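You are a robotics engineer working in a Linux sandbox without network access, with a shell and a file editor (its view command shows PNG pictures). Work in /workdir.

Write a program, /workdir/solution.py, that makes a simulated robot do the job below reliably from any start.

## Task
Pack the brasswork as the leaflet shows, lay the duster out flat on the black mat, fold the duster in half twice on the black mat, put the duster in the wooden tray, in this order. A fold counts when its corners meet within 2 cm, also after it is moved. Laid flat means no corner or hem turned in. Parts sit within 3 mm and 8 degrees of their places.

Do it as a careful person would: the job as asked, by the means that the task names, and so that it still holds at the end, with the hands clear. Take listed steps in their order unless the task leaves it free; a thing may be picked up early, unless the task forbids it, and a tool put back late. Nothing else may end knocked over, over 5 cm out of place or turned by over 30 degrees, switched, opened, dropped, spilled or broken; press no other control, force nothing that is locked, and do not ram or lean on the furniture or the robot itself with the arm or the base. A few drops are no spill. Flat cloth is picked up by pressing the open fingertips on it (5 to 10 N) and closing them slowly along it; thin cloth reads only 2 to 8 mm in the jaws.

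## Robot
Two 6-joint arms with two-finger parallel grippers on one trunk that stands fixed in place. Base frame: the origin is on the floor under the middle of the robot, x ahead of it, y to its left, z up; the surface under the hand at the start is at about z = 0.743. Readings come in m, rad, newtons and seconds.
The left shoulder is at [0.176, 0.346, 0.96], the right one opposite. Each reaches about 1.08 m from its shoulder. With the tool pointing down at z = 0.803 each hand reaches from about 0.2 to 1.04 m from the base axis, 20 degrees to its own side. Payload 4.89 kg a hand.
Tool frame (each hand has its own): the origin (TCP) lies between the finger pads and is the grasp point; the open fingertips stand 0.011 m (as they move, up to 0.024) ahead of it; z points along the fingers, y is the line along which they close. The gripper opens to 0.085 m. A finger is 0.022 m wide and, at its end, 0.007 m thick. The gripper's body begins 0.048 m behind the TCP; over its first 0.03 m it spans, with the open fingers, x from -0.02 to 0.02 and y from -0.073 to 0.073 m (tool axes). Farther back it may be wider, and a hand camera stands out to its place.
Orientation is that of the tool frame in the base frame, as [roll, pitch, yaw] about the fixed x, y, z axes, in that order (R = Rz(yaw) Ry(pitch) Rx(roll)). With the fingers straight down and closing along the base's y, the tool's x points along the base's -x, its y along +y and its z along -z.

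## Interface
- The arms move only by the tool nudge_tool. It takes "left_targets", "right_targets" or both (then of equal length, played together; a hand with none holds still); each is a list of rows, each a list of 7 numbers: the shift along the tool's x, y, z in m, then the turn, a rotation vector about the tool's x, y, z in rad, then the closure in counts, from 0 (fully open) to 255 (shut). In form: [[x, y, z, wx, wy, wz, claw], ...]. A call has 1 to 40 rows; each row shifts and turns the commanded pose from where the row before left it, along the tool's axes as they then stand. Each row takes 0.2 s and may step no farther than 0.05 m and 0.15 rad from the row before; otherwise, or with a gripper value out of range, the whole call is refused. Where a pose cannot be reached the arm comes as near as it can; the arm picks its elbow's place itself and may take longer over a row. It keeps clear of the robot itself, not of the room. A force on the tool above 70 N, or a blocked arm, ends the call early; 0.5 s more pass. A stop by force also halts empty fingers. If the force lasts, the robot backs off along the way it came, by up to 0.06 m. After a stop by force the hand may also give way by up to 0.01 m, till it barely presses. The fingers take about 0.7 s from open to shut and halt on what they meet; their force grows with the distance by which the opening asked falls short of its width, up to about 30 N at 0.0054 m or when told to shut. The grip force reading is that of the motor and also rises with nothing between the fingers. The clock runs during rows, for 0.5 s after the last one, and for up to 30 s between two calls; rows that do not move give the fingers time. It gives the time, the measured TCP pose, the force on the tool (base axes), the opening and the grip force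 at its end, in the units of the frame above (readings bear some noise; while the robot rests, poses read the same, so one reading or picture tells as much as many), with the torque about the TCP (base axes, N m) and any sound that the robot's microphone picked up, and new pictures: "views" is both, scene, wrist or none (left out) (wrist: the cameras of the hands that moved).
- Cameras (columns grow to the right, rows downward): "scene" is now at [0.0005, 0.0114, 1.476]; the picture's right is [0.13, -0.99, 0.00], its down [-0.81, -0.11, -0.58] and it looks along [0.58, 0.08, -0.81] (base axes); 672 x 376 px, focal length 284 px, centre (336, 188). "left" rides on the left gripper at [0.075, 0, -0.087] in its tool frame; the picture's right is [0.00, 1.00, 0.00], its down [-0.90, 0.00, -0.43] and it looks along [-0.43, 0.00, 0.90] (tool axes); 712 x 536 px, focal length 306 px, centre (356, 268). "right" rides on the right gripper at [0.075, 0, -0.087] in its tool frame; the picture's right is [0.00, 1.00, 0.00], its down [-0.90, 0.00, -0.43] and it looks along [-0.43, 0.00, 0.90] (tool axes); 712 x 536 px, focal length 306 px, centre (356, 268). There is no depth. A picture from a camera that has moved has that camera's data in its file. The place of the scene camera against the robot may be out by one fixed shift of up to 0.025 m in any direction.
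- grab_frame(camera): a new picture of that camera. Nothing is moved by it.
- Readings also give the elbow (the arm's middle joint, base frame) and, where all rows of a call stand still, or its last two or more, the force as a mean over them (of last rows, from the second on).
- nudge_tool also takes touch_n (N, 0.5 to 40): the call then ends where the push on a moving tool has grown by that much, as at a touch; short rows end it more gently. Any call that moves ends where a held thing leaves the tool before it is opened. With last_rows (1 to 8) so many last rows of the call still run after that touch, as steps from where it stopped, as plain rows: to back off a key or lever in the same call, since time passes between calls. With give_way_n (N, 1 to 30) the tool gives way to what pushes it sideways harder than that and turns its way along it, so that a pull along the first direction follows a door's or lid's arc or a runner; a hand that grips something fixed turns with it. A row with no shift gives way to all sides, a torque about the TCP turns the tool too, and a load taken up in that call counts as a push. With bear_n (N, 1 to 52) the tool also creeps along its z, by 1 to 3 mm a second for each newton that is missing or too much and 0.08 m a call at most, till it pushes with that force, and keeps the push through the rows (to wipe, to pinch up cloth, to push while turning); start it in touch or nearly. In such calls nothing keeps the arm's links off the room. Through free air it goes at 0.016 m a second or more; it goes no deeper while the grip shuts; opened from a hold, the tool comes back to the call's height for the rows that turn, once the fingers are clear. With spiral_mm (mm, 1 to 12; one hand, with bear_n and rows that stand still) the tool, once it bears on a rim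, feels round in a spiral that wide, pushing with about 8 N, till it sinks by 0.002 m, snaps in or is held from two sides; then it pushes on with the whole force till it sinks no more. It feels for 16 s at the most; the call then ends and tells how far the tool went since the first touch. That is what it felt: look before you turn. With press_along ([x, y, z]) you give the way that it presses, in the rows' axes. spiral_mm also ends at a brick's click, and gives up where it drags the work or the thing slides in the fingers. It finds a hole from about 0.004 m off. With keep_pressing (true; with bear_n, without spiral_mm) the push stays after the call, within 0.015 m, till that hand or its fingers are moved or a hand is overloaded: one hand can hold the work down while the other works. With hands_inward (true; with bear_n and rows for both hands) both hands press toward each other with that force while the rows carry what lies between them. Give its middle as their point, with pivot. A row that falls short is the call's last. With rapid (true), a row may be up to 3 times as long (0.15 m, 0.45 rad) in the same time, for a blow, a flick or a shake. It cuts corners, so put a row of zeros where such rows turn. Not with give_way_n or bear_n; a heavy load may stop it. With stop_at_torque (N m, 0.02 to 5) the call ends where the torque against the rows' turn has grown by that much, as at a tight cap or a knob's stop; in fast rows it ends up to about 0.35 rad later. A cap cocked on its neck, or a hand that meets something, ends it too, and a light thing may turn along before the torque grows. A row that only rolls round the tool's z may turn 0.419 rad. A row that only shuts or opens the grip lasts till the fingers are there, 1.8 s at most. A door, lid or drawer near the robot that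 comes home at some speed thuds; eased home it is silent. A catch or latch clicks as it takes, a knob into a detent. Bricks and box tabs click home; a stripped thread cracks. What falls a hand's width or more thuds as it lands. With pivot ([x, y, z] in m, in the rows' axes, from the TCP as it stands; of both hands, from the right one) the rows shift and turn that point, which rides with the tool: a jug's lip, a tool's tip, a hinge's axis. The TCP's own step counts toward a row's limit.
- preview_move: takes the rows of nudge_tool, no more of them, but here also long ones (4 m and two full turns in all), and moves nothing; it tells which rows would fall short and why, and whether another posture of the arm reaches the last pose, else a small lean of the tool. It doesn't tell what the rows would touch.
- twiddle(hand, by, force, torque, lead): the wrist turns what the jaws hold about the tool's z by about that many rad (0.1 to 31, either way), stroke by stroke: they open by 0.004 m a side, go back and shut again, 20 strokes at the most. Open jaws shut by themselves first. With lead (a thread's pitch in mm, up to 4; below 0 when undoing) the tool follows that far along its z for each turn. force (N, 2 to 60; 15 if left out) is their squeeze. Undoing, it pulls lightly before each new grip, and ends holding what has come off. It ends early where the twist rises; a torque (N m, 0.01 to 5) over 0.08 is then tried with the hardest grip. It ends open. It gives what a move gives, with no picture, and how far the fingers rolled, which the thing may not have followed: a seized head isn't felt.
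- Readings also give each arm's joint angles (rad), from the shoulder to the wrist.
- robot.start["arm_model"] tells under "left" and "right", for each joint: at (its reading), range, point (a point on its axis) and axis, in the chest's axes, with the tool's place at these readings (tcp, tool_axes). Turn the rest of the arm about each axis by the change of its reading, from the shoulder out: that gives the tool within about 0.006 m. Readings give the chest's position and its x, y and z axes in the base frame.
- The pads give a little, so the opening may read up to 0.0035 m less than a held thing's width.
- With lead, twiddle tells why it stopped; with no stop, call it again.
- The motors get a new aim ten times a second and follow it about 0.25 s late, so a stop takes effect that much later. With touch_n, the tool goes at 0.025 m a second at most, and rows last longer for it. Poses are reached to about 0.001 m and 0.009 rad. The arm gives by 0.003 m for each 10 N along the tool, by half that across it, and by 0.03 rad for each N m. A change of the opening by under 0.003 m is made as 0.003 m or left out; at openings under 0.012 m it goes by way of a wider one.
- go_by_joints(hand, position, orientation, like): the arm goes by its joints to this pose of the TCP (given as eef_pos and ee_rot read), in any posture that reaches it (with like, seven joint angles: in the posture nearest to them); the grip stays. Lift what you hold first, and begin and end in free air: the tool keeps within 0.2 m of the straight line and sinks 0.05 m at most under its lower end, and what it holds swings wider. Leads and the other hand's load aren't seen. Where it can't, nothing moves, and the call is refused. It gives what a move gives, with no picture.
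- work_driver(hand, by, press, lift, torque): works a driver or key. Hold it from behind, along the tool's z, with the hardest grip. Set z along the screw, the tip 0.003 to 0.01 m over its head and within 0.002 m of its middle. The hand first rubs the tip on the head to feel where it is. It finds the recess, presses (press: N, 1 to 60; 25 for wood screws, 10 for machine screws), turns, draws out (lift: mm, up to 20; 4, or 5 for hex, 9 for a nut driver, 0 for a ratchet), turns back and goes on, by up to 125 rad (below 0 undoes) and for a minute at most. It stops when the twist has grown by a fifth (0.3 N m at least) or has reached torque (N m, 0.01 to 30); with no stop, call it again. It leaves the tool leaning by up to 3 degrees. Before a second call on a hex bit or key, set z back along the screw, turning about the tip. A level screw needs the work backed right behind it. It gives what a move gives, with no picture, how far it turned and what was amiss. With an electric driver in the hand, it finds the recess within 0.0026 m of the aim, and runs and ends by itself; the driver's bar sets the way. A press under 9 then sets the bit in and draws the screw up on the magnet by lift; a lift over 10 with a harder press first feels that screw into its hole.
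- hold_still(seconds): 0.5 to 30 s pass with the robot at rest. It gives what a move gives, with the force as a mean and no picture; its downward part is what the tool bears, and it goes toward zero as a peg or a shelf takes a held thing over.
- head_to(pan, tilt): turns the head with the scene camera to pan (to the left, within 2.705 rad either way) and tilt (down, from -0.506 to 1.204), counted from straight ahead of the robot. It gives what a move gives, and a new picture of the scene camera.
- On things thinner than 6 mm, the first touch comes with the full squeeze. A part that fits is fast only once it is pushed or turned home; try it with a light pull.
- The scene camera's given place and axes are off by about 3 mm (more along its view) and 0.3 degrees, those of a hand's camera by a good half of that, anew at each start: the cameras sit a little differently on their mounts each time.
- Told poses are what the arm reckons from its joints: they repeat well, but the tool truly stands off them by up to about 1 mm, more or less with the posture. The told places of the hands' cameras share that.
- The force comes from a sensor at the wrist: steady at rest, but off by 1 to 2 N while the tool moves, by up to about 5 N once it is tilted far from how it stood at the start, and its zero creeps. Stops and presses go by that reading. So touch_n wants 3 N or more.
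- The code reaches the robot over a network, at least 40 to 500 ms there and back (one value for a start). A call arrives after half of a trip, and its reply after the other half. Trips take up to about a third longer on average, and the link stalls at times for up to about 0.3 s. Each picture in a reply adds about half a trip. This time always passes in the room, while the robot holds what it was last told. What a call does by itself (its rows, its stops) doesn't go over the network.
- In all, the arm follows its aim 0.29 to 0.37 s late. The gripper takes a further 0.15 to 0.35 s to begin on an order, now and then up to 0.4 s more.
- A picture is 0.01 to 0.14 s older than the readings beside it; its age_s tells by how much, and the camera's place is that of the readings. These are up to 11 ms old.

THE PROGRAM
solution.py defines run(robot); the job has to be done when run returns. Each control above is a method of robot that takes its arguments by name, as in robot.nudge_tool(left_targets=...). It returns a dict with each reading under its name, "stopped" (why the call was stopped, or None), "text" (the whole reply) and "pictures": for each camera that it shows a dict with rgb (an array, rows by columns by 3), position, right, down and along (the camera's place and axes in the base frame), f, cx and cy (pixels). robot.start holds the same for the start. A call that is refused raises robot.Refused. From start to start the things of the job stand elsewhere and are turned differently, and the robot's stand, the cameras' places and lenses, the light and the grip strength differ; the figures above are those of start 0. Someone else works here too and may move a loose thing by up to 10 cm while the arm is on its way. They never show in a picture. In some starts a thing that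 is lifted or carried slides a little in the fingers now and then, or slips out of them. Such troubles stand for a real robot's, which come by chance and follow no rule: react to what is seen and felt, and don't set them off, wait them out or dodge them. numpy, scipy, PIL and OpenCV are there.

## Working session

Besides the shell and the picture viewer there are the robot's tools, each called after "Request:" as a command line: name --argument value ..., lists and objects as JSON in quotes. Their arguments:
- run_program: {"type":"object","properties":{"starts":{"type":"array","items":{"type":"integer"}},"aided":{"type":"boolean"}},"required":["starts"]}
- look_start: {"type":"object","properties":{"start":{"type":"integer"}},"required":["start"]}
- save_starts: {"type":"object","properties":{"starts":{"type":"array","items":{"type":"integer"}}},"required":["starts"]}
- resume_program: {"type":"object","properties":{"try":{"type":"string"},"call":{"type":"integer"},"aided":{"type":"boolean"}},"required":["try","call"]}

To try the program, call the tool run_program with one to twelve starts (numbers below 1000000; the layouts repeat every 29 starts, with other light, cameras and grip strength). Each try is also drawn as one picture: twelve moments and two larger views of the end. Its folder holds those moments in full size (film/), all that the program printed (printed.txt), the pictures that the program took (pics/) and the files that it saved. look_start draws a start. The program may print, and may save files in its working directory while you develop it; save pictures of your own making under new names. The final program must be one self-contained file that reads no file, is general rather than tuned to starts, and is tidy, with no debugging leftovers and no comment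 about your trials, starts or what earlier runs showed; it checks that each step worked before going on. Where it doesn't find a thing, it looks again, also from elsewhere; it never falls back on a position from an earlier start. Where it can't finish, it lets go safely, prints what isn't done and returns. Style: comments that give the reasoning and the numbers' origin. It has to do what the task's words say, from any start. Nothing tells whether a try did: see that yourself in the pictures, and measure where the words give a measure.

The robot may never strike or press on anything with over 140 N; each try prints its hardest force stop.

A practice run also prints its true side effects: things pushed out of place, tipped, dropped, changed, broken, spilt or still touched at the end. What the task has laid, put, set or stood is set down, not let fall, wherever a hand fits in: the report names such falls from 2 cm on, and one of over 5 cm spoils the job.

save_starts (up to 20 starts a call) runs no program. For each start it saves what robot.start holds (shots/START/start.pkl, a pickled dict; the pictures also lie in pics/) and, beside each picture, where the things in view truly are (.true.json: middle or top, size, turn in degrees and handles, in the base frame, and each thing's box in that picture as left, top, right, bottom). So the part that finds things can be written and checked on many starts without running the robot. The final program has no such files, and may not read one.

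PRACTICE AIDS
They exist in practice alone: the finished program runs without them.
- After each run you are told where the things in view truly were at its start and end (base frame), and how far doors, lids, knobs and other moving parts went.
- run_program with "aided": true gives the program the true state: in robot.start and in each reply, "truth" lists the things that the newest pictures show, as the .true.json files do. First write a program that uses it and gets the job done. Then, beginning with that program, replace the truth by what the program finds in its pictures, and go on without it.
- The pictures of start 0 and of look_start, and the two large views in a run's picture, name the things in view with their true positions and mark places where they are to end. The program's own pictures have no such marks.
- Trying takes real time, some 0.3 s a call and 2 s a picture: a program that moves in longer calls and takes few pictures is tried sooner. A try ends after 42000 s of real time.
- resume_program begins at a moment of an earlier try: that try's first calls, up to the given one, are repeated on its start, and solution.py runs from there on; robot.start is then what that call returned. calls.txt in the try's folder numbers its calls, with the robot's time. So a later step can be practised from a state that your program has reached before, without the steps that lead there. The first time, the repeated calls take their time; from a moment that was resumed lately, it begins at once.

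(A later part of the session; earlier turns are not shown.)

Request:
run_program --starts '[0,3,5,9,11,15,19,20,22,23,26,28]' --aided true

```text
start 0: the program ran to its end; ended at 279 s after 141 calls; force stops 0; side effects: none; picture: runs/017_start0/film.png
truly, at the start (base frame, m): engine lamp middle [0.451, 0.706, 0.773], turned -23.0 degrees; safety valve middle [0.416, 0.572, 0.769], turned -5.0 degrees; engine lamp middle [0.548, 0.661, 0.773], turned 61.0 degrees; grease cup middle [0.426, 0.429, 0.758], turned -166.0 degrees; whistle middle [0.419, 0.487, 0.777], turned -14.0 degrees; grease cup middle [0.464, 0.628, 0.758], turned 4.0 degrees; duster middle [0.765, -0.352, 0.742], its own corners [[0.629, -0.112, 0.744], [0.537, -0.466, 0.755], [0.891, -0.583, 0.737], [0.992, -0.216, 0.741]], 100% lying open; black mat top [0.535, 0.1, 0.743], turned 90.0 degrees; brass tray top [0.456, -0.332, 0.745], turned -86.0 degrees; wooden tray middle [0.456, -0.332, 0.754], turned -86.0 degrees; carrying block middle [0.57, 0.495, 0.752], turned -90.0 degrees
truly, at the end (base frame, m): grease cup middle [0.426, 0.429, 0.758], turned -166.0 degrees; duster middle [0.445, 0.136, 0.752], its own corners [[0.343, 0.224, 0.744], [0.371, 0.138, 0.747], [0.357, 0.228, 0.748], [0.408, 0.201, 0.747]], 25% lying open; black mat top [0.535, 0.1, 0.743], turned 90.0 degrees; brass tray top [0.456, -0.332, 0.745], turned -86.0 degrees; wooden tray middle [0.456, -0.332, 0.754], turned -86.0 degrees; carrying block middle [0.57, 0.495, 0.752], turned -90.0 degrees

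start 3: the program ran to its end; ended at 130 s after 81 calls; force stops 1, the hardest at 77 N; side effects: none; picture: runs/017_start3/film.png
truly, at the start (base frame, m): engine lamp middle [0.457, 0.478, 0.773], turned 55.0 degrees; safety valve middle [0.526, 0.327, 0.769], turned -65.0 degrees; engine lamp middle [0.563, 0.391, 0.773], turned -72.0 degrees; grease cup middle [0.466, 0.363, 0.758], turned 162.0 degrees; whistle middle [0.647, 0.521, 0.777], turned 7.0 degrees; grease cup middle [0.553, 0.446, 0.758], turned 82.0 degrees; duster middle [0.901, -0.423, 0.741], its own corners [[0.705, -0.227, 0.744], [0.709, -0.61, 0.741], [1.088, -0.612, 0.741], [1.084, -0.23, 0.741]], 100% lying open; black mat top [0.635, 0.0, 0.743], turned 90.0 degrees; brass tray top [0.559, -0.461, 0.745], turned -85.0 degrees; carrying block middle [0.67, 0.395, 0.752], turned -90.0 degrees; leaflet middle [0.975, 0.382, 0.873], turned -90.0 degrees; wooden tray middle [0.559, -0.461, 0.754], turned -85.0 degrees
truly, at the end (base frame, m): safety valve middle [0.526, 0.327, 0.769], turned -65.0 degrees; engine lamp middle [0.563, 0.391, 0.773], turned -72.0 degrees; duster middle [0.55, 0.037, 0.752], its own corners [[0.452, 0.129, 0.744], [0.456, 0.066, 0.757], [0.539, 0.047, 0.783], [0.528, 0.119, 0.75]], 23% lying open; black mat top [0.635, 0.0, 0.743], turned 90.0 degrees; brass tray top [0.559, -0.461, 0.745], turned -85.0 degrees; wooden tray middle [0.559, -0.461, 0.754], turned -85.0 degrees; carrying block middle [0.67, 0.395, 0.752], turned -90.0 degrees

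start 5: the program ran to its end; ended at 236 s after 132 calls; force stops 0; side effects: none; picture: runs/017_start5/film.png
truly, at the start (base frame, m): engine lamp middle [0.476, 0.605, 0.773], turned 166.0 degrees; safety valve middle [0.485, 0.67, 0.769], turned 98.0 degrees; engine lamp middle [0.546, 0.454, 0.773], turned -94.0 degrees; grease cup middle [0.519, 0.519, 0.758], turned 114.0 degrees; whistle middle [0.541, 0.563, 0.777], turned 88.0 degrees; grease cup middle [0.465, 0.459, 0.758], turned 141.0 degrees; duster middle [0.833, -0.337, 0.745], its own corners [[0.63, -0.171, 0.744], [0.649, -0.521, 0.741], [1.027, -0.516, 0.741], [1.006, -0.137, 0.741]], 100% lying open; black mat top [0.635, 0.1, 0.743], turned 90.0 degrees; brass tray top [0.57, -0.32, 0.745], turned -90.0 degrees; wooden tray middle [0.57, -0.32, 0.754], turned -90.0 degrees
truly, at the end (base frame, m): engine lamp middle [0.476, 0.605, 0.773], turned 166.0 degrees; engine lamp middle [0.546, 0.454, 0.773], turned -94.0 degrees; grease cup middle [0.519, 0.519, 0.758], turned 114.0 degrees; whistle middle [0.541, 0.563, 0.777], turned 88.0 degrees; grease cup middle [0.465, 0.459, 0.758], turned 141.0 degrees; duster middle [0.595, 0.077, 0.744], its own corners [[0.434, 0.291, 0.744], [0.383, -0.082, 0.728], [0.75, -0.131, 0.744], [0.803, 0.242, 0.744]], 100% lying open; black mat top [0.635, 0.1, 0.743], turned 90.0 degrees; brass tray top [0.57, -0.32, 0.745], turned -90.0 degrees; carrying block middle [0.67, 0.495, 0.752], turned -90.0 degrees; wooden tray middle [0.57, -0.32, 0.754], turned -90.0 degrees; leaflet middle [0.95, 0.435, 0.873], turned -77.0 degrees
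CRASH the duster would not lie flat on the mat

start 9: the program ran to its end; ended at 113 s after 66 calls; force stops 0; side effects: none; picture: runs/017_start9/film.png
truly, at the start (base frame, m): engine lamp middle [0.421, 0.66, 0.773], turned 98.0 degrees; safety valve middle [0.392, 0.568, 0.769], turned 82.0 degrees; engine lamp middle [0.418, 0.438, 0.773], turned 93.0 degrees; grease cup middle [0.426, 0.496, 0.758], turned 85.0 degrees; whistle middle [0.33, 0.421, 0.777], turned 167.0 degrees; grease cup middle [0.318, 0.478, 0.758], turned -70.0 degrees; duster middle [0.695, -0.319, 0.745], its own corners [[0.501, -0.133, 0.744], [0.502, -0.489, 0.741], [0.878, -0.511, 0.741], [0.879, -0.128, 0.741]], 100% lying open; black mat top [0.485, 0.1, 0.743], turned 90.0 degrees; brass tray top [0.42, -0.32, 0.745], turned -90.0 degrees; leaflet middle [0.801, 0.444, 0.873], turned -83.0 degrees; wooden tray middle [0.42, -0.32, 0.754], turned -90.0 degrees; carrying block middle [0.52, 0.495, 0.752], turned -90.0 degrees
truly, at the end (base frame, m): safety valve middle [0.392, 0.568, 0.769], turned 82.0 degrees; engine lamp middle [0.418, 0.438, 0.773], turned 93.0 degrees; grease cup middle [0.426, 0.496, 0.758], turned 85.0 degrees; whistle middle [0.33, 0.421, 0.777], turned 167.0 degrees; grease cup middle [0.318, 0.478, 0.758], turned -70.0 degrees; duster middle [0.363, 0.043, 0.747], its own corners [[0.3, 0.237, 0.744], [0.318, -0.145, 0.744], [0.342, -0.132, 0.747], [0.291, 0.221, 0.749]], 44% lying open; black mat top [0.485, 0.1, 0.743], turned 90.0 degrees; brass tray top [0.42, -0.32, 0.745], turned -90.0 degrees; wooden tray middle [0.42, -0.32, 0.754], turned -90.0 degrees

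start 11: the program ran to its end; ended at 148 s after 91 calls; force stops 0; side effects: none; picture: runs/017_start11/film.png
truly, at the start (base frame, m): engine lamp middle [0.53, 0.639, 0.773], turned 37.0 degrees; safety valve middle [0.438, 0.368, 0.769], turned 167.0 degrees; engine lamp middle [0.613, 0.576, 0.773], turned 6.0 degrees; grease cup middle [0.551, 0.468, 0.758], turned 115.0 degrees; whistle middle [0.535, 0.359, 0.777], turned -116.0 degrees; grease cup middle [0.447, 0.5, 0.758], turned -77.0 degrees; duster middle [0.864, -0.415, 0.742], its own corners [[0.739, -0.169, 0.744], [0.632, -0.525, 0.767], [0.979, -0.643, 0.716], [1.097, -0.29, 0.741]], 100% lying open; black mat top [0.635, 0.05, 0.743], turned 90.0 degrees; brass tray top [0.56, -0.388, 0.745], turned -91.0 degrees; carrying block middle [0.67, 0.445, 0.752], turned -90.0 degrees; wooden tray middle [0.56, -0.388, 0.754], turned -91.0 degrees; leaflet middle [0.958, 0.415, 0.873], turned -90.0 degrees
truly, at the end (base frame, m): safety valve middle [0.438, 0.368, 0.769], turned 167.0 degrees; whistle middle [0.535, 0.359, 0.777], turned -116.0 degrees; duster middle [0.55, 0.09, 0.751], its own corners [[0.453, 0.182, 0.744], [0.462, 0.165, 0.767], [0.522, 0.19, 0.759], [0.513, 0.167, 0.747]], 25% lying open; black mat top [0.635, 0.05, 0.743], turned 90.0 degrees; brass tray top [0.56, -0.388, 0.745], turned -91.0 degrees; wooden tray middle [0.56, -0.388, 0.754], turned -91.0 degrees; carrying block middle [0.67, 0.445, 0.752], turned -90.0 degrees

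start 15: the program ran to its end; ended at 150 s after 91 calls; force stops 0; side effects: none; picture: runs/017_start15/film.png
truly, at the start (base frame, m): engine lamp middle [0.482, 0.479, 0.773], turned 91.0 degrees; safety valve middle [0.475, 0.422, 0.769], turned -103.0 degrees; engine lamp middle [0.45, 0.649, 0.773], turned -25.0 degrees; grease cup middle [0.415, 0.421, 0.758], turned -158.0 degrees; whistle middle [0.572, 0.619, 0.777], turned -104.0 degrees; grease cup middle [0.493, 0.537, 0.758], turned -82.0 degrees; duster middle [0.813, -0.326, 0.743], its own corners [[0.579, -0.204, 0.748], [0.675, -0.554, 0.741], [1.041, -0.461, 0.741], [0.94, -0.093, 0.741]], 100% lying open; black mat top [0.585, 0.1, 0.743], turned 90.0 degrees; brass tray top [0.508, -0.343, 0.745], turned -93.0 degrees; carrying block middle [0.62, 0.495, 0.752], turned -90.0 degrees; wooden tray middle [0.508, -0.343, 0.754], turned -93.0 degrees; leaflet middle [0.942, 0.432, 0.873], turned -88.0 degrees
truly, at the end (base frame, m): engine lamp middle [0.482, 0.479, 0.773], turned 91.0 degrees; safety valve middle [0.475, 0.422, 0.769], turned -103.0 degrees; grease cup middle [0.415, 0.421, 0.758], turned -158.0 degrees; duster middle [0.491, 0.149, 0.751], its own corners [[0.401, 0.241, 0.744], [0.546, 0.132, 0.756], [0.406, 0.21, 0.755], [0.396, 0.227, 0.758]], 25% lying open; black mat top [0.585, 0.1, 0.743], turned 90.0 degrees; brass tray top [0.508, -0.343, 0.745], turned -93.0 degrees; wooden tray middle [0.508, -0.343, 0.754], turned -93.0 degrees; carrying block middle [0.62, 0.495, 0.752], turned -90.0 degrees

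start 19: the program ran to its end; ended at 147 s after 91 calls; force stops 0; side effects: none; picture: runs/017_start19/film.png
truly, at the start (base frame, m): engine lamp middle [0.57, 0.479, 0.773], turned 173.0 degrees; safety valve middle [0.466, 0.405, 0.769], turned 52.0 degrees; engine lamp middle [0.53, 0.607, 0.773], turned 13.0 degrees; grease cup middle [0.419, 0.478, 0.758], turned 29.0 degrees; whistle middle [0.56, 0.428, 0.777], turned -68.0 degrees; grease cup middle [0.557, 0.536, 0.758], turned -103.0 degrees; duster middle [0.9, -0.372, 0.741], its own corners [[0.676, -0.209, 0.744], [0.74, -0.586, 0.741], [1.114, -0.53, 0.741], [1.05, -0.153, 0.741]], 100% lying open; black mat top [0.635, 0.05, 0.743], turned 90.0 degrees; brass tray top [0.56, -0.416, 0.745], turned -93.0 degrees; carrying block middle [0.67, 0.445, 0.752], turned -90.0 degrees; leaflet middle [0.938, 0.403, 0.873], turned -75.0 degrees; wooden tray middle [0.56, -0.416, 0.754], turned -93.0 degrees
truly, at the end (base frame, m): whistle middle [0.56, 0.428, 0.777], turned -68.0 degrees; duster middle [0.547, 0.082, 0.749], its own corners [[0.446, 0.18, 0.744], [0.464, 0.102, 0.764], [0.496, 0.163, 0.759], [0.516, 0.176, 0.75]], 26% lying open; black mat top [0.635, 0.05, 0.743], turned 90.0 degrees; brass tray top [0.56, -0.416, 0.745], turned -93.0 degrees; wooden tray middle [0.56, -0.416, 0.754], turned -93.0 degrees; carrying block middle [0.67, 0.445, 0.752], turned -90.0 degrees

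start 20: the program ran to its end; ended at 206 s after 134 calls; force stops 0; side effects: none; picture: runs/017_start20/film.png
truly, at the start (base frame, m): engine lamp middle [0.502, 0.42, 0.773], turned -6.0 degrees; safety valve middle [0.564, 0.425, 0.769], turned 55.0 degrees; engine lamp middle [0.579, 0.587, 0.773], turned 145.0 degrees; grease cup middle [0.446, 0.41, 0.758], turned 60.0 degrees; whistle middle [0.561, 0.368, 0.777], turned -162.0 degrees; grease cup middle [0.478, 0.497, 0.758], turned -121.0 degrees; duster middle [0.851, -0.42, 0.744], its own corners [[0.643, -0.254, 0.762], [0.68, -0.621, 0.74], [1.057, -0.587, 0.741], [1.01, -0.208, 0.741]], 100% lying open; black mat top [0.635, 0.05, 0.743], turned 90.0 degrees; brass tray top [0.57, -0.37, 0.745], turned -90.0 degrees; carrying block middle [0.67, 0.445, 0.752], turned -90.0 degrees; wooden tray middle [0.57, -0.37, 0.754], turned -90.0 degrees; leaflet middle [0.961, 0.447, 0.873], turned -81.0 degrees
truly, at the end (base frame, m): engine lamp middle [0.502, 0.42, 0.773], turned -6.0 degrees; safety valve middle [0.564, 0.425, 0.769], turned 55.0 degrees; engine lamp middle [0.579, 0.587, 0.773], turned 145.0 degrees; grease cup middle [0.446, 0.41, 0.758], turned 60.0 degrees; whistle middle [0.561, 0.368, 0.777], turned -162.0 degrees; grease cup middle [0.478, 0.497, 0.758], turned -121.0 degrees; duster middle [0.619, 0.026, 0.744], its own corners [[0.45, 0.235, 0.744], [0.418, -0.138, 0.744], [0.789, -0.179, 0.744], [0.81, 0.199, 0.744]], 99% lying open; black mat top [0.635, 0.05, 0.743], turned 90.0 degrees; brass tray top [0.57, -0.37, 0.745], turned -90.0 degrees; wooden tray middle [0.57, -0.37, 0.754], turned -90.0 degrees
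CRASH the duster would not lie flat on the mat

start 22: the program ran to its end; ended at 257 s after 134 calls; force stops 0; side effects: none; picture: runs/017_start22/film.png
truly, at the start (base frame, m): engine lamp middle [0.412, 0.612, 0.773], turned 100.0 degrees; safety valve middle [0.49, 0.472, 0.769], turned 46.0 degrees; engine lamp middle [0.602, 0.68, 0.773], turned 6.0 degrees; grease cup middle [0.504, 0.402, 0.758], turned 92.0 degrees; whistle middle [0.432, 0.46, 0.777], turned 139.0 degrees; grease cup middle [0.519, 0.641, 0.758], turned 133.0 degrees; duster middle [0.853, -0.321, 0.741], its own corners [[0.652, -0.131, 0.744], [0.666, -0.513, 0.741], [1.044, -0.505, 0.741], [1.031, -0.123, 0.741]], 100% lying open; black mat top [0.585, 0.1, 0.743], turned 90.0 degrees; brass tray top [0.508, -0.35, 0.745], turned -88.0 degrees; wooden tray middle [0.508, -0.35, 0.754], turned -88.0 degrees
truly, at the end (base frame, m): safety valve middle [0.49, 0.472, 0.769], turned 46.0 degrees; engine lamp middle [0.602, 0.68, 0.773], turned 6.0 degrees; grease cup middle [0.504, 0.402, 0.758], turned 92.0 degrees; whistle middle [0.432, 0.46, 0.777], turned 139.0 degrees; duster middle [0.628, 0.055, 0.744], its own corners [[0.429, 0.247, 0.744], [0.444, -0.135, 0.744], [0.817, -0.129, 0.741], [0.805, 0.25, 0.743]], 100% lying open; black mat top [0.585, 0.1, 0.743], turned 90.0 degrees; brass tray top [0.508, -0.35, 0.745], turned -88.0 degrees; carrying block middle [0.62, 0.495, 0.752], turned -90.0 degrees; wooden tray middle [0.508, -0.35, 0.754], turned -88.0 degrees; leaflet middle [0.922, 0.523, 0.873], turned -92.0 degrees
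CRASH the duster would not lie flat on the mat

start 23: the program ran to its end; ended at 201 s after 137 calls; force stops 0; side effects: none; picture: runs/017_start23/film.png
truly, at the start (base frame, m): engine lamp middle [0.514, 0.622, 0.773], turned -114.0 degrees; safety valve middle [0.609, 0.436, 0.769], turned 35.0 degrees; engine lamp middle [0.609, 0.559, 0.773], turned 37.0 degrees; grease cup middle [0.507, 0.494, 0.758], turned 44.0 degrees; whistle middle [0.523, 0.431, 0.777], turned 124.0 degrees; grease cup middle [0.68, 0.632, 0.758], turned 111.0 degrees; duster middle [0.888, -0.383, 0.744], its own corners [[0.718, -0.172, 0.766], [0.679, -0.54, 0.741], [1.054, -0.584, 0.727], [1.087, -0.208, 0.741]], 100% lying open; black mat top [0.685, 0.1, 0.743], turned 90.0 degrees; brass tray top [0.62, -0.32, 0.745], turned -90.0 degrees; wooden tray middle [0.62, -0.32, 0.754], turned -90.0 degrees; carrying block middle [0.72, 0.495, 0.752], turned -90.0 degrees
truly, at the end (base frame, m): safety valve middle [0.609, 0.436, 0.769], turned 35.0 degrees; engine lamp middle [0.609, 0.559, 0.773], turned 37.0 degrees; grease cup middle [0.507, 0.494, 0.758], turned 44.0 degrees; whistle middle [0.523, 0.431, 0.777], turned 124.0 degrees; grease cup middle [0.68, 0.632, 0.758], turned 111.0 degrees; duster middle [0.672, 0.145, 0.746], its own corners [[0.541, 0.294, 0.744], [0.447, 0.038, 0.74], [0.788, -0.089, 0.744], [0.895, 0.266, 0.744]], 89% lying open; black mat top [0.685, 0.1, 0.743], turned 90.0 degrees; brass tray top [0.62, -0.32, 0.745], turned -90.0 degrees; carrying block middle [0.72, 0.495, 0.752], turned -90.0 degrees; wooden tray middle [0.62, -0.32, 0.754], turned -90.0 degrees
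CRASH the duster would not lie flat on the mat

start 26: the program ran to its end; ended at 166 s after 105 calls; force stops 0; side effects: none; picture: runs/017_start26/film.png
truly, at the start (base frame, m): engine lamp middle [0.348, 0.651, 0.773], turned 162.0 degrees; safety valve middle [0.332, 0.441, 0.769], turned -143.0 degrees; engine lamp middle [0.34, 0.513, 0.773], turned 178.0 degrees; grease cup middle [0.526, 0.661, 0.758], turned 102.0 degrees; whistle middle [0.32, 0.578, 0.777], turned 64.0 degrees; grease cup middle [0.401, 0.485, 0.758], turned -1.0 degrees; duster middle [0.722, -0.365, 0.742], its own corners [[0.481, -0.262, 0.746], [0.615, -0.583, 0.703], [0.965, -0.47, 0.741], [0.818, -0.118, 0.741]], 100% lying open; black mat top [0.485, 0.1, 0.743], turned 90.0 degrees; brass tray top [0.42, -0.32, 0.745], turned -90.0 degrees; carrying block middle [0.52, 0.495, 0.752], turned -90.0 degrees; leaflet middle [0.791, 0.487, 0.873], turned -76.0 degrees; wooden tray middle [0.42, -0.32, 0.754], turned -90.0 degrees
truly, at the end (base frame, m): safety valve middle [0.332, 0.441, 0.769], turned -143.0 degrees; grease cup middle [0.401, 0.485, 0.758], turned -1.0 degrees; duster middle [0.387, 0.148, 0.749], its own corners [[0.303, 0.244, 0.744], [0.31, 0.225, 0.764], [0.335, 0.244, 0.746], [0.302, 0.236, 0.758]], 26% lying open; black mat top [0.485, 0.1, 0.743], turned 90.0 degrees; brass tray top [0.42, -0.32, 0.745], turned -90.0 degrees; wooden tray middle [0.42, -0.32, 0.754], turned -90.0 degrees; carrying block middle [0.52, 0.495, 0.752], turned -90.0 degrees

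start 28: the program ran to its end; ended at 166 s after 91 calls; force stops 0; side effects: none; picture: runs/017_start28/film.png
truly, at the start (base frame, m): engine lamp middle [0.383, 0.481, 0.773], turned 29.0 degrees; safety valve middle [0.509, 0.411, 0.769], turned -151.0 degrees; engine lamp middle [0.46, 0.559, 0.773], turned 92.0 degrees; grease cup middle [0.421, 0.352, 0.758], turned -20.0 degrees; whistle middle [0.523, 0.509, 0.777], turned -10.0 degrees; grease cup middle [0.446, 0.423, 0.758], turned -33.0 degrees; duster middle [0.82, -0.419, 0.742], its own corners [[0.708, -0.167, 0.744], [0.583, -0.516, 0.769], [0.923, -0.641, 0.702], [1.059, -0.307, 0.741]], 100% lying open; black mat top [0.585, 0.05, 0.743], turned 90.0 degrees; brass tray top [0.519, -0.387, 0.745], turned -92.0 degrees; carrying block middle [0.62, 0.445, 0.752], turned -90.0 degrees; wooden tray middle [0.519, -0.387, 0.754], turned -92.0 degrees; leaflet middle [0.924, 0.412, 0.873], turned -87.0 degrees
truly, at the end (base frame, m): safety valve middle [0.509, 0.411, 0.769], turned -151.0 degrees; grease cup middle [0.421, 0.352, 0.758], turned -20.0 degrees; duster middle [0.492, 0.126, 0.75], its own corners [[0.398, 0.186, 0.744], [0.399, 0.208, 0.77], [0.446, 0.241, 0.75], [0.454, 0.176, 0.747]], 28% lying open; black mat top [0.585, 0.05, 0.743], turned 90.0 degrees; brass tray top [0.519, -0.387, 0.745], turned -92.0 degrees; wooden tray middle [0.519, -0.387, 0.754], turned -92.0 degrees; carrying block middle [0.62, 0.445, 0.752], turned -90.0 degrees
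```

```bash
cd /workdir; cat > dev/folds.sh <<'E'
#!/bin/bash
# compact fold report
for D in "$@"; do echo "== $D $(grep ^layout $D/log.txt | sed "s/'//g; s/arc.*carry: [0-9.]*,//" | cut -c1-150)"; sed -n '/^FLAT/,$p' $D/log.txt | grep -E "^DUSTER|STOP|NOTE|TAKE F|FOLD F|Trouble|Error" | grep -vE "^DUSTER (carried|half)" | sed 's/DUSTER//; s/nudge_tool//; s/ top [0-9.]*//; s/ open [0-9.]*//; s/L\[.*STOP: stopped in/STOP/; s/; the comm.*//; s/ [LR]\[.*NOTE//' | cut -c1-150; done
E
chmod +x dev/folds.sh; dev/folds.sh runs/017_start{0,3,9,11,15,19,26,28}
```

```text
== runs/017_start0 layout 0 {lean: -0.5, release: 0.05,  high: 0.008, push: 0.085, tab: 0.065}
  [343,226,744] [357,-155,744] [731,-152,744] [719,227,744]
v17 [343,225,744] [362,-156,744] [431,-143,768] [410,205,749] open 0.49 MISS 03:70 12:74
  [343,225,744] [362,-156,744] [357,-133,758] [408,205,747] MISS 03:68 12:27
v24 [343,224,744] [355,153,746] [347,161,754] [410,205,747] open 0.24 MISS 03:70 12:14 01:72 23:77 max 77
  [343,224,744] [371,138,747] [357,228,748] [408,201,747] MISS 03:69 12:91 01:90 23:58 max 91
== runs/017_start3 layout 3 {lean: -0.5, release: 0.05,  high: 0.018, push: 0.085, tab: 0.065}
  [448,137,744] [456,-246,744] [835,-240,744] [821,142,744]
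  #41  {'bear_n': 7} STOP row 4 (right hand): the force on the tool passed its limit at 77 N (the readings are from after the
  #42  {'bear_n': 7} STOP row 6 (right hand): the held thing left the tool
v10 [448,136,744] [459,-247,744] [518,-247,750] [516,129,749] open 0.5 MISS 03:69 12:59
  [448,136,744] [459,-247,744] [518,-247,750] [516,129,749] MISS 03:69 12:59
  #62  {'bear_n': 7} STOP row 6 (right hand): the held thing left the tool
  #63  {'bear_n': 7}: left hand out of reach, approached as far as the arm can: row 5 (row 5: joint 3 at its end (1 is at the shoulder); short by 0.0 
v17 [452,129,744] [454,72,751] [528,41,782] [528,119,750] open 0.24 MISS 03:77 12:86 01:57 23:84 max 122
  [452,129,744] [456,66,757] [539,47,783] [528,119,750] MISS 03:77 12:89 01:64 23:80 max 126
== runs/017_start9 layout 9 {lean: -0.5, release: 0.02,  high: 0.008, push: 0.085, tab: 0.065}
  [298,239,744] [307,-142,744] [685,-140,744] [673,242,744]
v11 [300,237,744] [318,-145,744] [392,-118,788] [359,213,753] open 0.46 MISS 03:64 12:90
  [300,237,744] [319,-145,744] [341,-131,747] [291,221,749] MISS 03:19 12:26
TAKE False 
FOLD False 
  [300,237,744] [318,-145,744] [342,-132,747] [291,221,749] MISS 03:19 12:27
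== runs/017_start11 layout 11 {lean: 0.35, release: 0.03,  high: 0.006, push: 0.085, tab: 0.065}
  [449,186,744] [456,-195,744] [834,-193,747] [825,189,744]
v11 [451,184,744] [464,-198,744] [529,-188,750] [517,167,748] open 0.5 MISS 03:68 12:66
  [451,184,744] [464,-198,744] [529,-188,750] [514,168,749] MISS 03:65 12:66
v18 [453,182,744] [466,109,768] [513,138,793] [512,165,759] open 0.25 MISS 03:63 12:61 01:78 23:43 max 89
  [453,182,744] [462,165,767] [522,190,759] [513,167,747] MISS 03:62 12:65 01:30 23:27 max 71
== runs/017_start15 layout 15 {lean: -0.3, release: 0.05,  high: 0.003, push: 0.085, tab: 0.065}
  [396,240,744] [405,-142,744] [783,-140,744] [773,243,744]
v11 [401,241,744] [406,-142,744] [466,-143,749] [459,231,749] open 0.51 MISS 03:59 12:60
  [401,241,744] [406,-142,744] [371,-134,757] [399,227,758] MISS 03:20 12:38
v18 [401,241,744] [536,85,763] [411,193,748] [399,227,758] open 0.26 MISS 03:20 12:166 01:207 23:37 max 207
  [401,241,744] [546,132,756] [406,210,755] [396,227,758] MISS 03:20 12:160 01:182 23:20 max 182
== runs/017_start19 layout 19 {lean: 0, release: 0.05,  high: 0.008, push: 0.085, tab: 0.065}
  [446,189,744] [455,-192,744] [833,-192,744] [822,191,744]
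v11 [446,187,744] [460,-195,744] [508,-188,754] [507,183,750] open 0.51 MISS 03:61 12:50
  [446,187,744] [460,-195,744] [509,-188,753] [507,182,752] MISS 03:62 12:50
v18 [446,180,744] [461,101,754] [495,162,760] [516,176,750] open 0.26 MISS 03:70 12:70 01:81 23:27 max 93
  [446,180,744] [464,102,764] [496,163,759] [516,176,750] MISS 03:70 12:69 01:83 23:25 max 92
== runs/017_start26 layout 26 {lean: -0.5, release: 0.05,  high: 0.008, push: 0.065, tab: 0.045}
  [302,243,744] [305,-135,746] [683,-141,744] [678,241,744]
v13 [302,243,744] [307,-136,746] [361,-130,748] [345,236,750] open 0.48 MISS 03:44 12:54
  [302,243,744] [307,-136,746] [333,-128,760] [311,235,761] MISS 03:21 12:31
v20 [303,244,744] [312,219,767] [335,245,746] [303,236,758] open 0.26 MISS 03:16 12:41 01:35 23:35 max 41
  [303,244,744] [310,225,764] [335,244,746] [302,236,758] MISS 03:16 12:36 01:28 23:36 max 36
== runs/017_start28 layout 28 {lean: 0, release: 0.015,  high: 0.008, push: 0.085, tab: 0.065}
  [397,190,744] [404,-192,744] [783,-190,745] [773,193,744]
v11 [398,190,744] [405,-192,744] [470,-185,767] [463,175,748] open 0.5 MISS 03:67 12:69
  [398,190,744] [405,-192,744] [439,-188,760] [447,178,757] MISS 03:52 12:38
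  #73  {'bear_n': 7} STOP row 5 (left hand): the held thing left the tool
v18 [398,186,744] [417,109,758] [442,146,791] [451,173,757] open 0.25 MISS 03:56 12:56 01:81 23:44 max 81
  [398,186,744] [399,208,770] [446,241,750] [454,176,747] MISS 03:57 12:61 01:34 23:66 max 73
```

```bash
cd /workdir && cat > dev/pk2.py <<'E'
import sys,pickle,numpy as np
from PIL import Image, ImageDraw
out=sys.argv[1]; cols=int(sys.argv[2]); fs=sys.argv[3:]; W,H=212,170
ims=[]
for f in fs:
    d=pickle.load(open(f,'rb')); i=Image.fromarray(d['pic']['rgb']).rotate(180)
    i=i.crop((196,100,516,357)) if d['pic']['position'][2]<0.93 else i.crop((140,200,560,536))
    i=i.resize((W,H),Image.LANCZOS); ImageDraw.Draw(i).text((3,3),f[9:],fill=(255,0,255)); ims.append(i)
M=Image.new('RGB',(W*cols,H*((len(ims)+cols-1)//cols)))
for k,i in enumerate(ims): M.paste(i,(W*(k%cols),H*(k//cols)))
M.save(out)
E
python dev/pk2.py dev/m.png 7 runs/017_start15/v{08,09,10,11,12,13,14}.pkl runs/017_start9/v{08,09,10,11,12,13,14}.pkl runs/017_start26/v{10,11,12,13,14,15,16}.pkl runs/017_start26/v{17,18,19,20,21,22,23}.pkl runs/017_start0/v{14,15,16,17,18,19,20}.pkl runs/017_start28/v{08,09,10,11,12,13,14}.pkl
```

```text
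(no output)
```

View /workdir/dev/m.png

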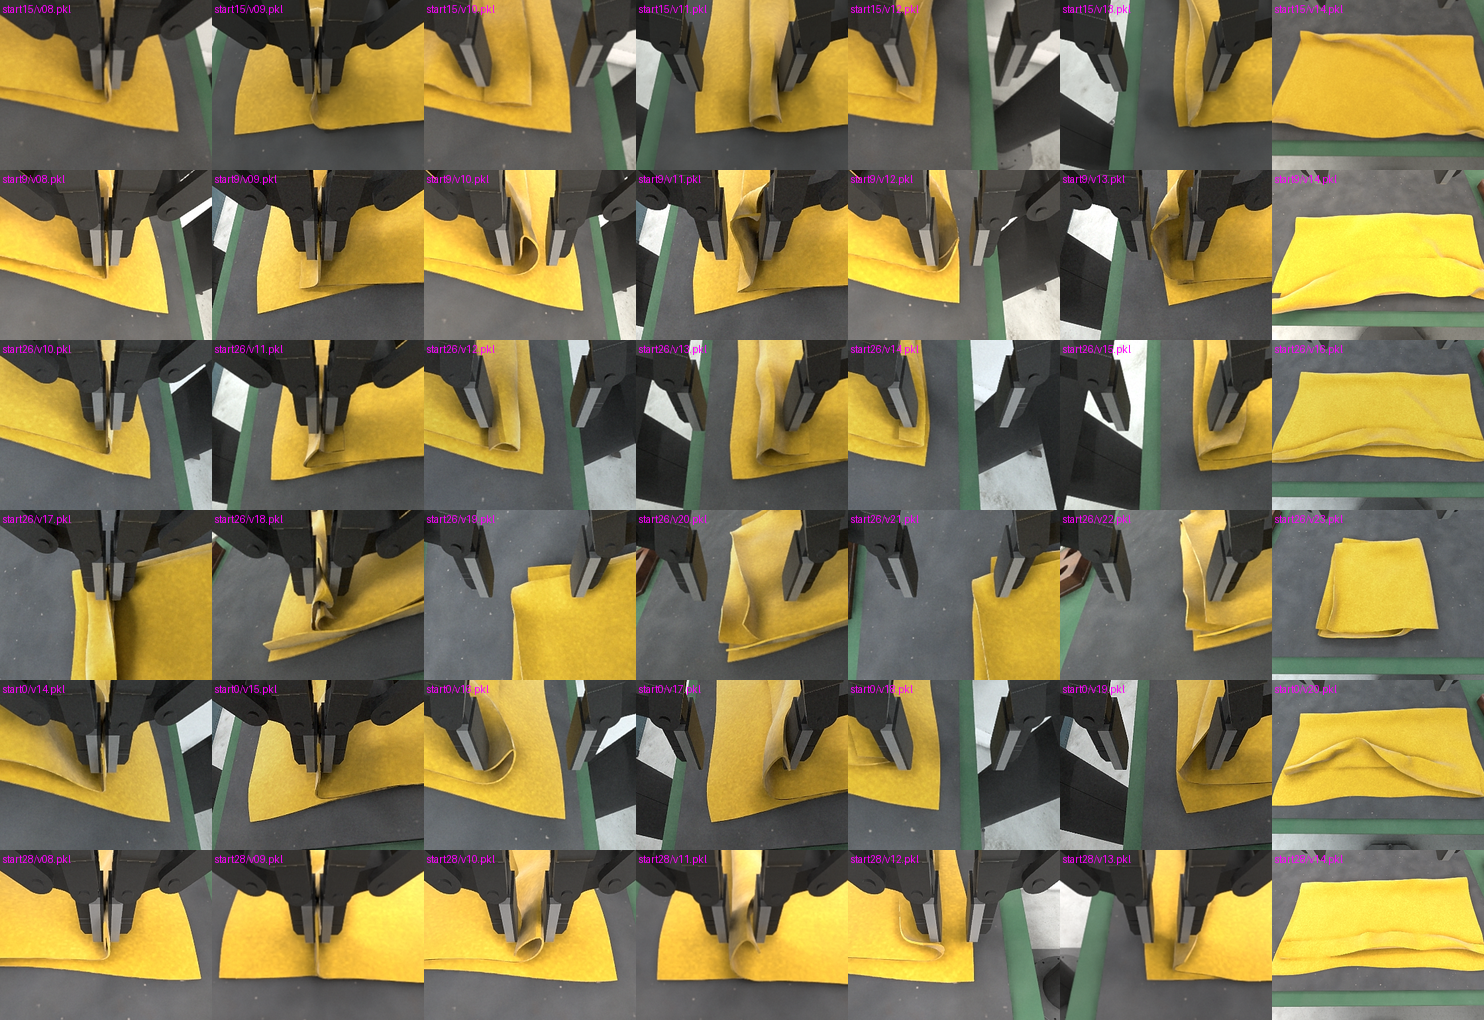

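```bash
cd /workdir && cat > dev/tows.sh <<'E'
#!/bin/bash
N=$1; shift
for D in "$@"; do echo "== $D"; sed -n '1,/^FLAT/p' $D/log.txt | grep -E "^DUSTER|STOP|NOTE|^SLID|Trouble|Error" | sed "s/DUSTER *//; s/nudge_tool//; s/ top [0-9.]*//; s/L\[.*STOP: stopped in/STOP/; s/; the comm.*//; s/ [LR]\[.*NOTE//; s/() {.*//; s/'//g; s/, /,/g; s/0\././g" | awk '/^SLIDE/{printf "%s",substr($0,6);next}/^SLID /{print substr($0,5);next}{print}' | cut -c1-150 | head -$N; done
E
chmod +x dev/tows.sh; dev/tows.sh 13 runs/017_start{0,5,20,22,23}
```

```text
== runs/017_start0
[629,-112,744] [537,-466,755] [891,-583,737] [992,-216,741] open 1.0
 {l: ([.645,-.147],[.652,.152]),r: ([.885,-.227],[.904,.14])}  True {l: [-.29,.48,.83],r: [-.49,-.27,.83]}
[627,178,744] [638,-204,741] [1013,-201,741] [1005,181,741] open 1.0
 {l: ([.654,.154],[.373,.159]),r: ([.661,-.161],[.376,-.156])}  True {l: [-.29,.07,.96],r: [-.29,-.06,.96]}
[348,184,744] [358,-194,741] [731,-196,741] [726,185,744] open 1.0
 {r: ([.373,-.173],[.357,-.184])}  True {r: [-.28,-.09,.95]}
[342,176,744] [347,-201,741] [718,-203,741] [719,178,744] open 1.0
 {r: ([.362,-.181],[.347,-.19])}  True {r: [-.28,-.09,.96]}
[336,171,744] [336,-206,741] [705,-213,741] [712,168,744] open 1.0
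 {r: ([.351,-.186],[.334,-.195])}  True {r: [-.29,.03,.96]}
[330,167,744] [326,-211,741] [694,-221,741] [706,160,744] open 1.0
 {l: ([.352,.139],[.371,.216]),r: ([.678,.132],[.697,.216])}  True {l: [-.2,.22,.95],r: [-.23,.19,.96]}
[347,233,744] [358,-147,744] [730,-140,744] [724,241,744] open 1.0
== runs/017_start5
[630,-171,744] [649,-521,741] [1027,-516,741] [1006,-137,741] open 1.0
 {l: ([.73,-.166],[.744,.031]),r: ([.966,-.167],[.98,.02])}  True {l: [-.31,.47,.83],r: [-.48,-.3,.82]}
[687,-31,751] [667,-334,749] [1028,-335,741] [1018,46,741] open .96
 {l: ([.68,-.019],[.7,.099]),r: ([.908,.009],[.929,.115])}  True {l: [-.37,.42,.83],r: [-.41,-.38,.83]}
[682,64,744] [673,-213,779] [1039,-235,741] [1036,148,741] open .94
 {r: ([.87,.098],[.886,.149])}  True {r: [-.29,-.33,.9]}
[710,78,745] [680,-181,744] [1053,-191,741] [1054,191,741] open .93
 {l: ([.723,.114],[.492,.132]),r: ([.708,-.148],[.471,-.129])}  True {l: [-.29,.07,.96],r: [-.29,-.06,.96]}
[530,107,744] [444,-160,744] [821,-186,744] [838,195,744] open .98
 {l: ([.491,.123],[.472,.203])}  True {l: [-.22,.21,.95]}
[500,166,744] [401,-79,740] [764,-163,744] [831,198,744] open .92
 {l: ([.48,.198],[.478,.272])}  True {l: [-.24,.17,.96]}
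[465,198,744] [382,-5,712] [709,-136,745] [821,217,744] open .87
== runs/017_start20
[643,-254,762] [680,-621,740] [1057,-587,741] [1010,-208,741] open 1.0
 {r: ([.861,-.257],[.875,-.149])}  True {r: [-.21,.21,.96]}
[659,-180,744] [711,-525,741] [1082,-472,741] [1016,-95,741] open .97
 {l: ([.689,-.192],[.737,.035]),r: ([.915,-.15],[.967,.039])}  True {l: [-.29,.48,.83],r: [-.31,-.47,.83]}
[710,52,744] [704,-305,741] [1083,-310,741] [1075,73,741] open .99
 {r: ([.895,.025],[.905,.094])}  True {r: [-.41,-.15,.9]}
[726,49,744] [731,-251,741] [1078,-254,741] [1088,129,741] open .93
 {r: ([.901,.084],[.921,.11])}  True {r: [-.38,-.42,.82]}
[748,67,744] [736,-219,744] [1073,-240,741] [1108,141,741] open .91
 {l: ([.767,.091],[.486,.093]),r: ([.761,-.199],[.487,-.197])}  True {l: [-.29,.08,.95],r: [-.29,-.03,.96]}
[514,85,744] [465,-218,744] [844,-221,744] [838,161,744] open .99
 {l: ([.489,.091],[.469,.147])}  True {l: [-.27,.12,.95]}
[496,131,744] [431,-166,744] [804,-206,744] [828,168,744] open .97
== runs/017_start22
[652,-131,744] [666,-513,741] [1044,-505,741] [1031,-123,741] open 1.0
 {l: ([.68,-.154],[.69,.122]),r: ([.921,-.161],[.931,.111])}  True {l: [-.3,.48,.83],r: [-.48,-.3,.83]}
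[663,143,744] [671,-237,741] [1050,-237,741] [1040,146,741] open 1.0
 {r: ([.855,.11],[.861,.142])}  True {r: [-.39,-.18,.9]}
[669,167,744] [683,-213,741] [1051,-210,741] [1046,173,741] open 1.0
 {l: ([.7,.141],[.429,.152]),r: ([.709,-.171],[.434,-.161])}  True {l: [-.29,.07,.95],r: [-.3,-.05,.95]}
[400,174,744] [411,-201,741] [789,-200,741] [779,182,744] open 1.0
 {r: ([.43,-.182],[.417,-.195])}  True {r: [-.29,-.07,.95]}
[396,168,744] [404,-210,741] [781,-207,741] [773,175,744] open 1.0
 {r: ([.423,-.19],[.409,-.2])}  True {r: [-.28,-.07,.96]}
[389,162,744] [394,-216,741] [771,-217,741] [767,166,744] open 1.0
 {r: ([.412,-.196],[.399,-.206])}  True {r: [-.29,-.07,.95]}
[383,156,744] [384,-223,741] [759,-225,741] [760,157,744] open 1.0
== runs/017_start23
[718,-172,766] [679,-540,741] [1054,-584,727] [1087,-208,741] open 1.0
 {r: ([.924,-.228],[.925,-.115])}  True {r: [-.21,.21,.96]}
[719,-148,744] [742,-464,769] [1098,-459,741] [1077,-77,741] open .93
 {l: ([.74,-.145],[.76,-.011]),r: ([.966,-.121],[.987,.002])}  True {l: [-.32,.46,.83],r: [-.47,-.32,.83]}
[735,-32,745] [746,-333,768] [1104,-345,741] [1095,38,741] open .93
 {r: ([.914,-.022],[.93,.093])}  True {r: [-.54,-.16,.83]}
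[780,2,744] [765,-240,741] [1137,-223,741] [1106,157,741] open .94
 {r: ([.874,.072],[.902,.139])}  True {r: [-.56,.01,.83]}
[777,87,744] [758,-163,744] [1126,-189,741] [1103,188,741] open .86
 {l: ([.808,.126],[.554,.133]),r: ([.784,-.144],[.525,-.136])}  True {l: [-.29,.06,.96],r: [-.29,-.06,.95]}
[579,99,744] [502,-154,744] [880,-187,744] [897,194,744] open .94
 {l: ([.556,.13],[.53,.208])}  True {l: [-.28,.09,.96]}
[544,169,744] [460,-75,743] [819,-157,744] [883,212,744] open .9
```

```bash
cd /workdir; ls; ls src dev runs | head -100; wc -l src/*.py dev/*.py
```

```text
dev
pics
runs
shots
solution.py
src
start0
dev:
base0.py
build.sh
cl.py
e1.py
e2.py
e3.py
e4.py
e5.py
e6.py
folds.sh
geo.py
harness.py
last.sh
lib.py
logwrap.py
m.png
m2.png
mock.py
mont.py
p1.py
p2.py
pk.py
pk2.py
sheet.py
sheet0.png
sheet1.png
sheet2.png
sheet3.png
sheet4.png
show.sh
stat.py
stat2.py
stat3.py
t.py
t2.py
t3.py
t4.py
tows.sh

runs:
002_start1
004_start0
005_start22
006_start22
007_start4
007_start9
008_start0
008_start11
008_start19
008_start20
008_start22
008_start26
008_start28
008_start3
009_start0
010_start30
010_start31
010_start32
010_start33
010_start34
010_start35
010_start36
010_start37
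010_start38
010_start39
010_start40
010_start41
011_start30
011_start31
011_start38
012_start31
012_start38
012_start40
012_start52
013_start0
014_start0
014_start11
014_start15
014_start19
014_start20
014_start22
014_start23
014_start26
014_start28
014_start3
014_start5
014_start9
015_start0
016_start0
016_start11
016_start15
016_start19
016_start20
016_start22
016_start23
016_start26
016_start28
016_start3
016_start5
   220 src/a_core.py
    81 src/b_see.py
   255 src/c_shapes.py
   250 src/d_brass.py
    55 src/e_outline.py
   321 src/f_duster.py
   147 dev/base0.py
    42 dev/cl.py
    26 dev/e1.py
     4 dev/e2.py
    27 dev/e3.py
    17 dev/e4.py
    24 dev/e5.py
     8 dev/e6.py
    14 dev/geo.py
    64 dev/harness.py
    17 dev/lib.py
     7 dev/logwrap.py
    49 dev/mock.py
    13 dev/mont.py
    65 dev/p1.py
    39 dev/p2.py
    12 dev/pk.py
    11 dev/pk2.py
    20 dev/sheet.py
    21 dev/stat.py
    11 dev/stat2.py
     9 dev/stat3.py
    15 dev/t.py
    21 dev/t2.py
    10 dev/t3.py
    20 dev/t4.py
  1895 total
```

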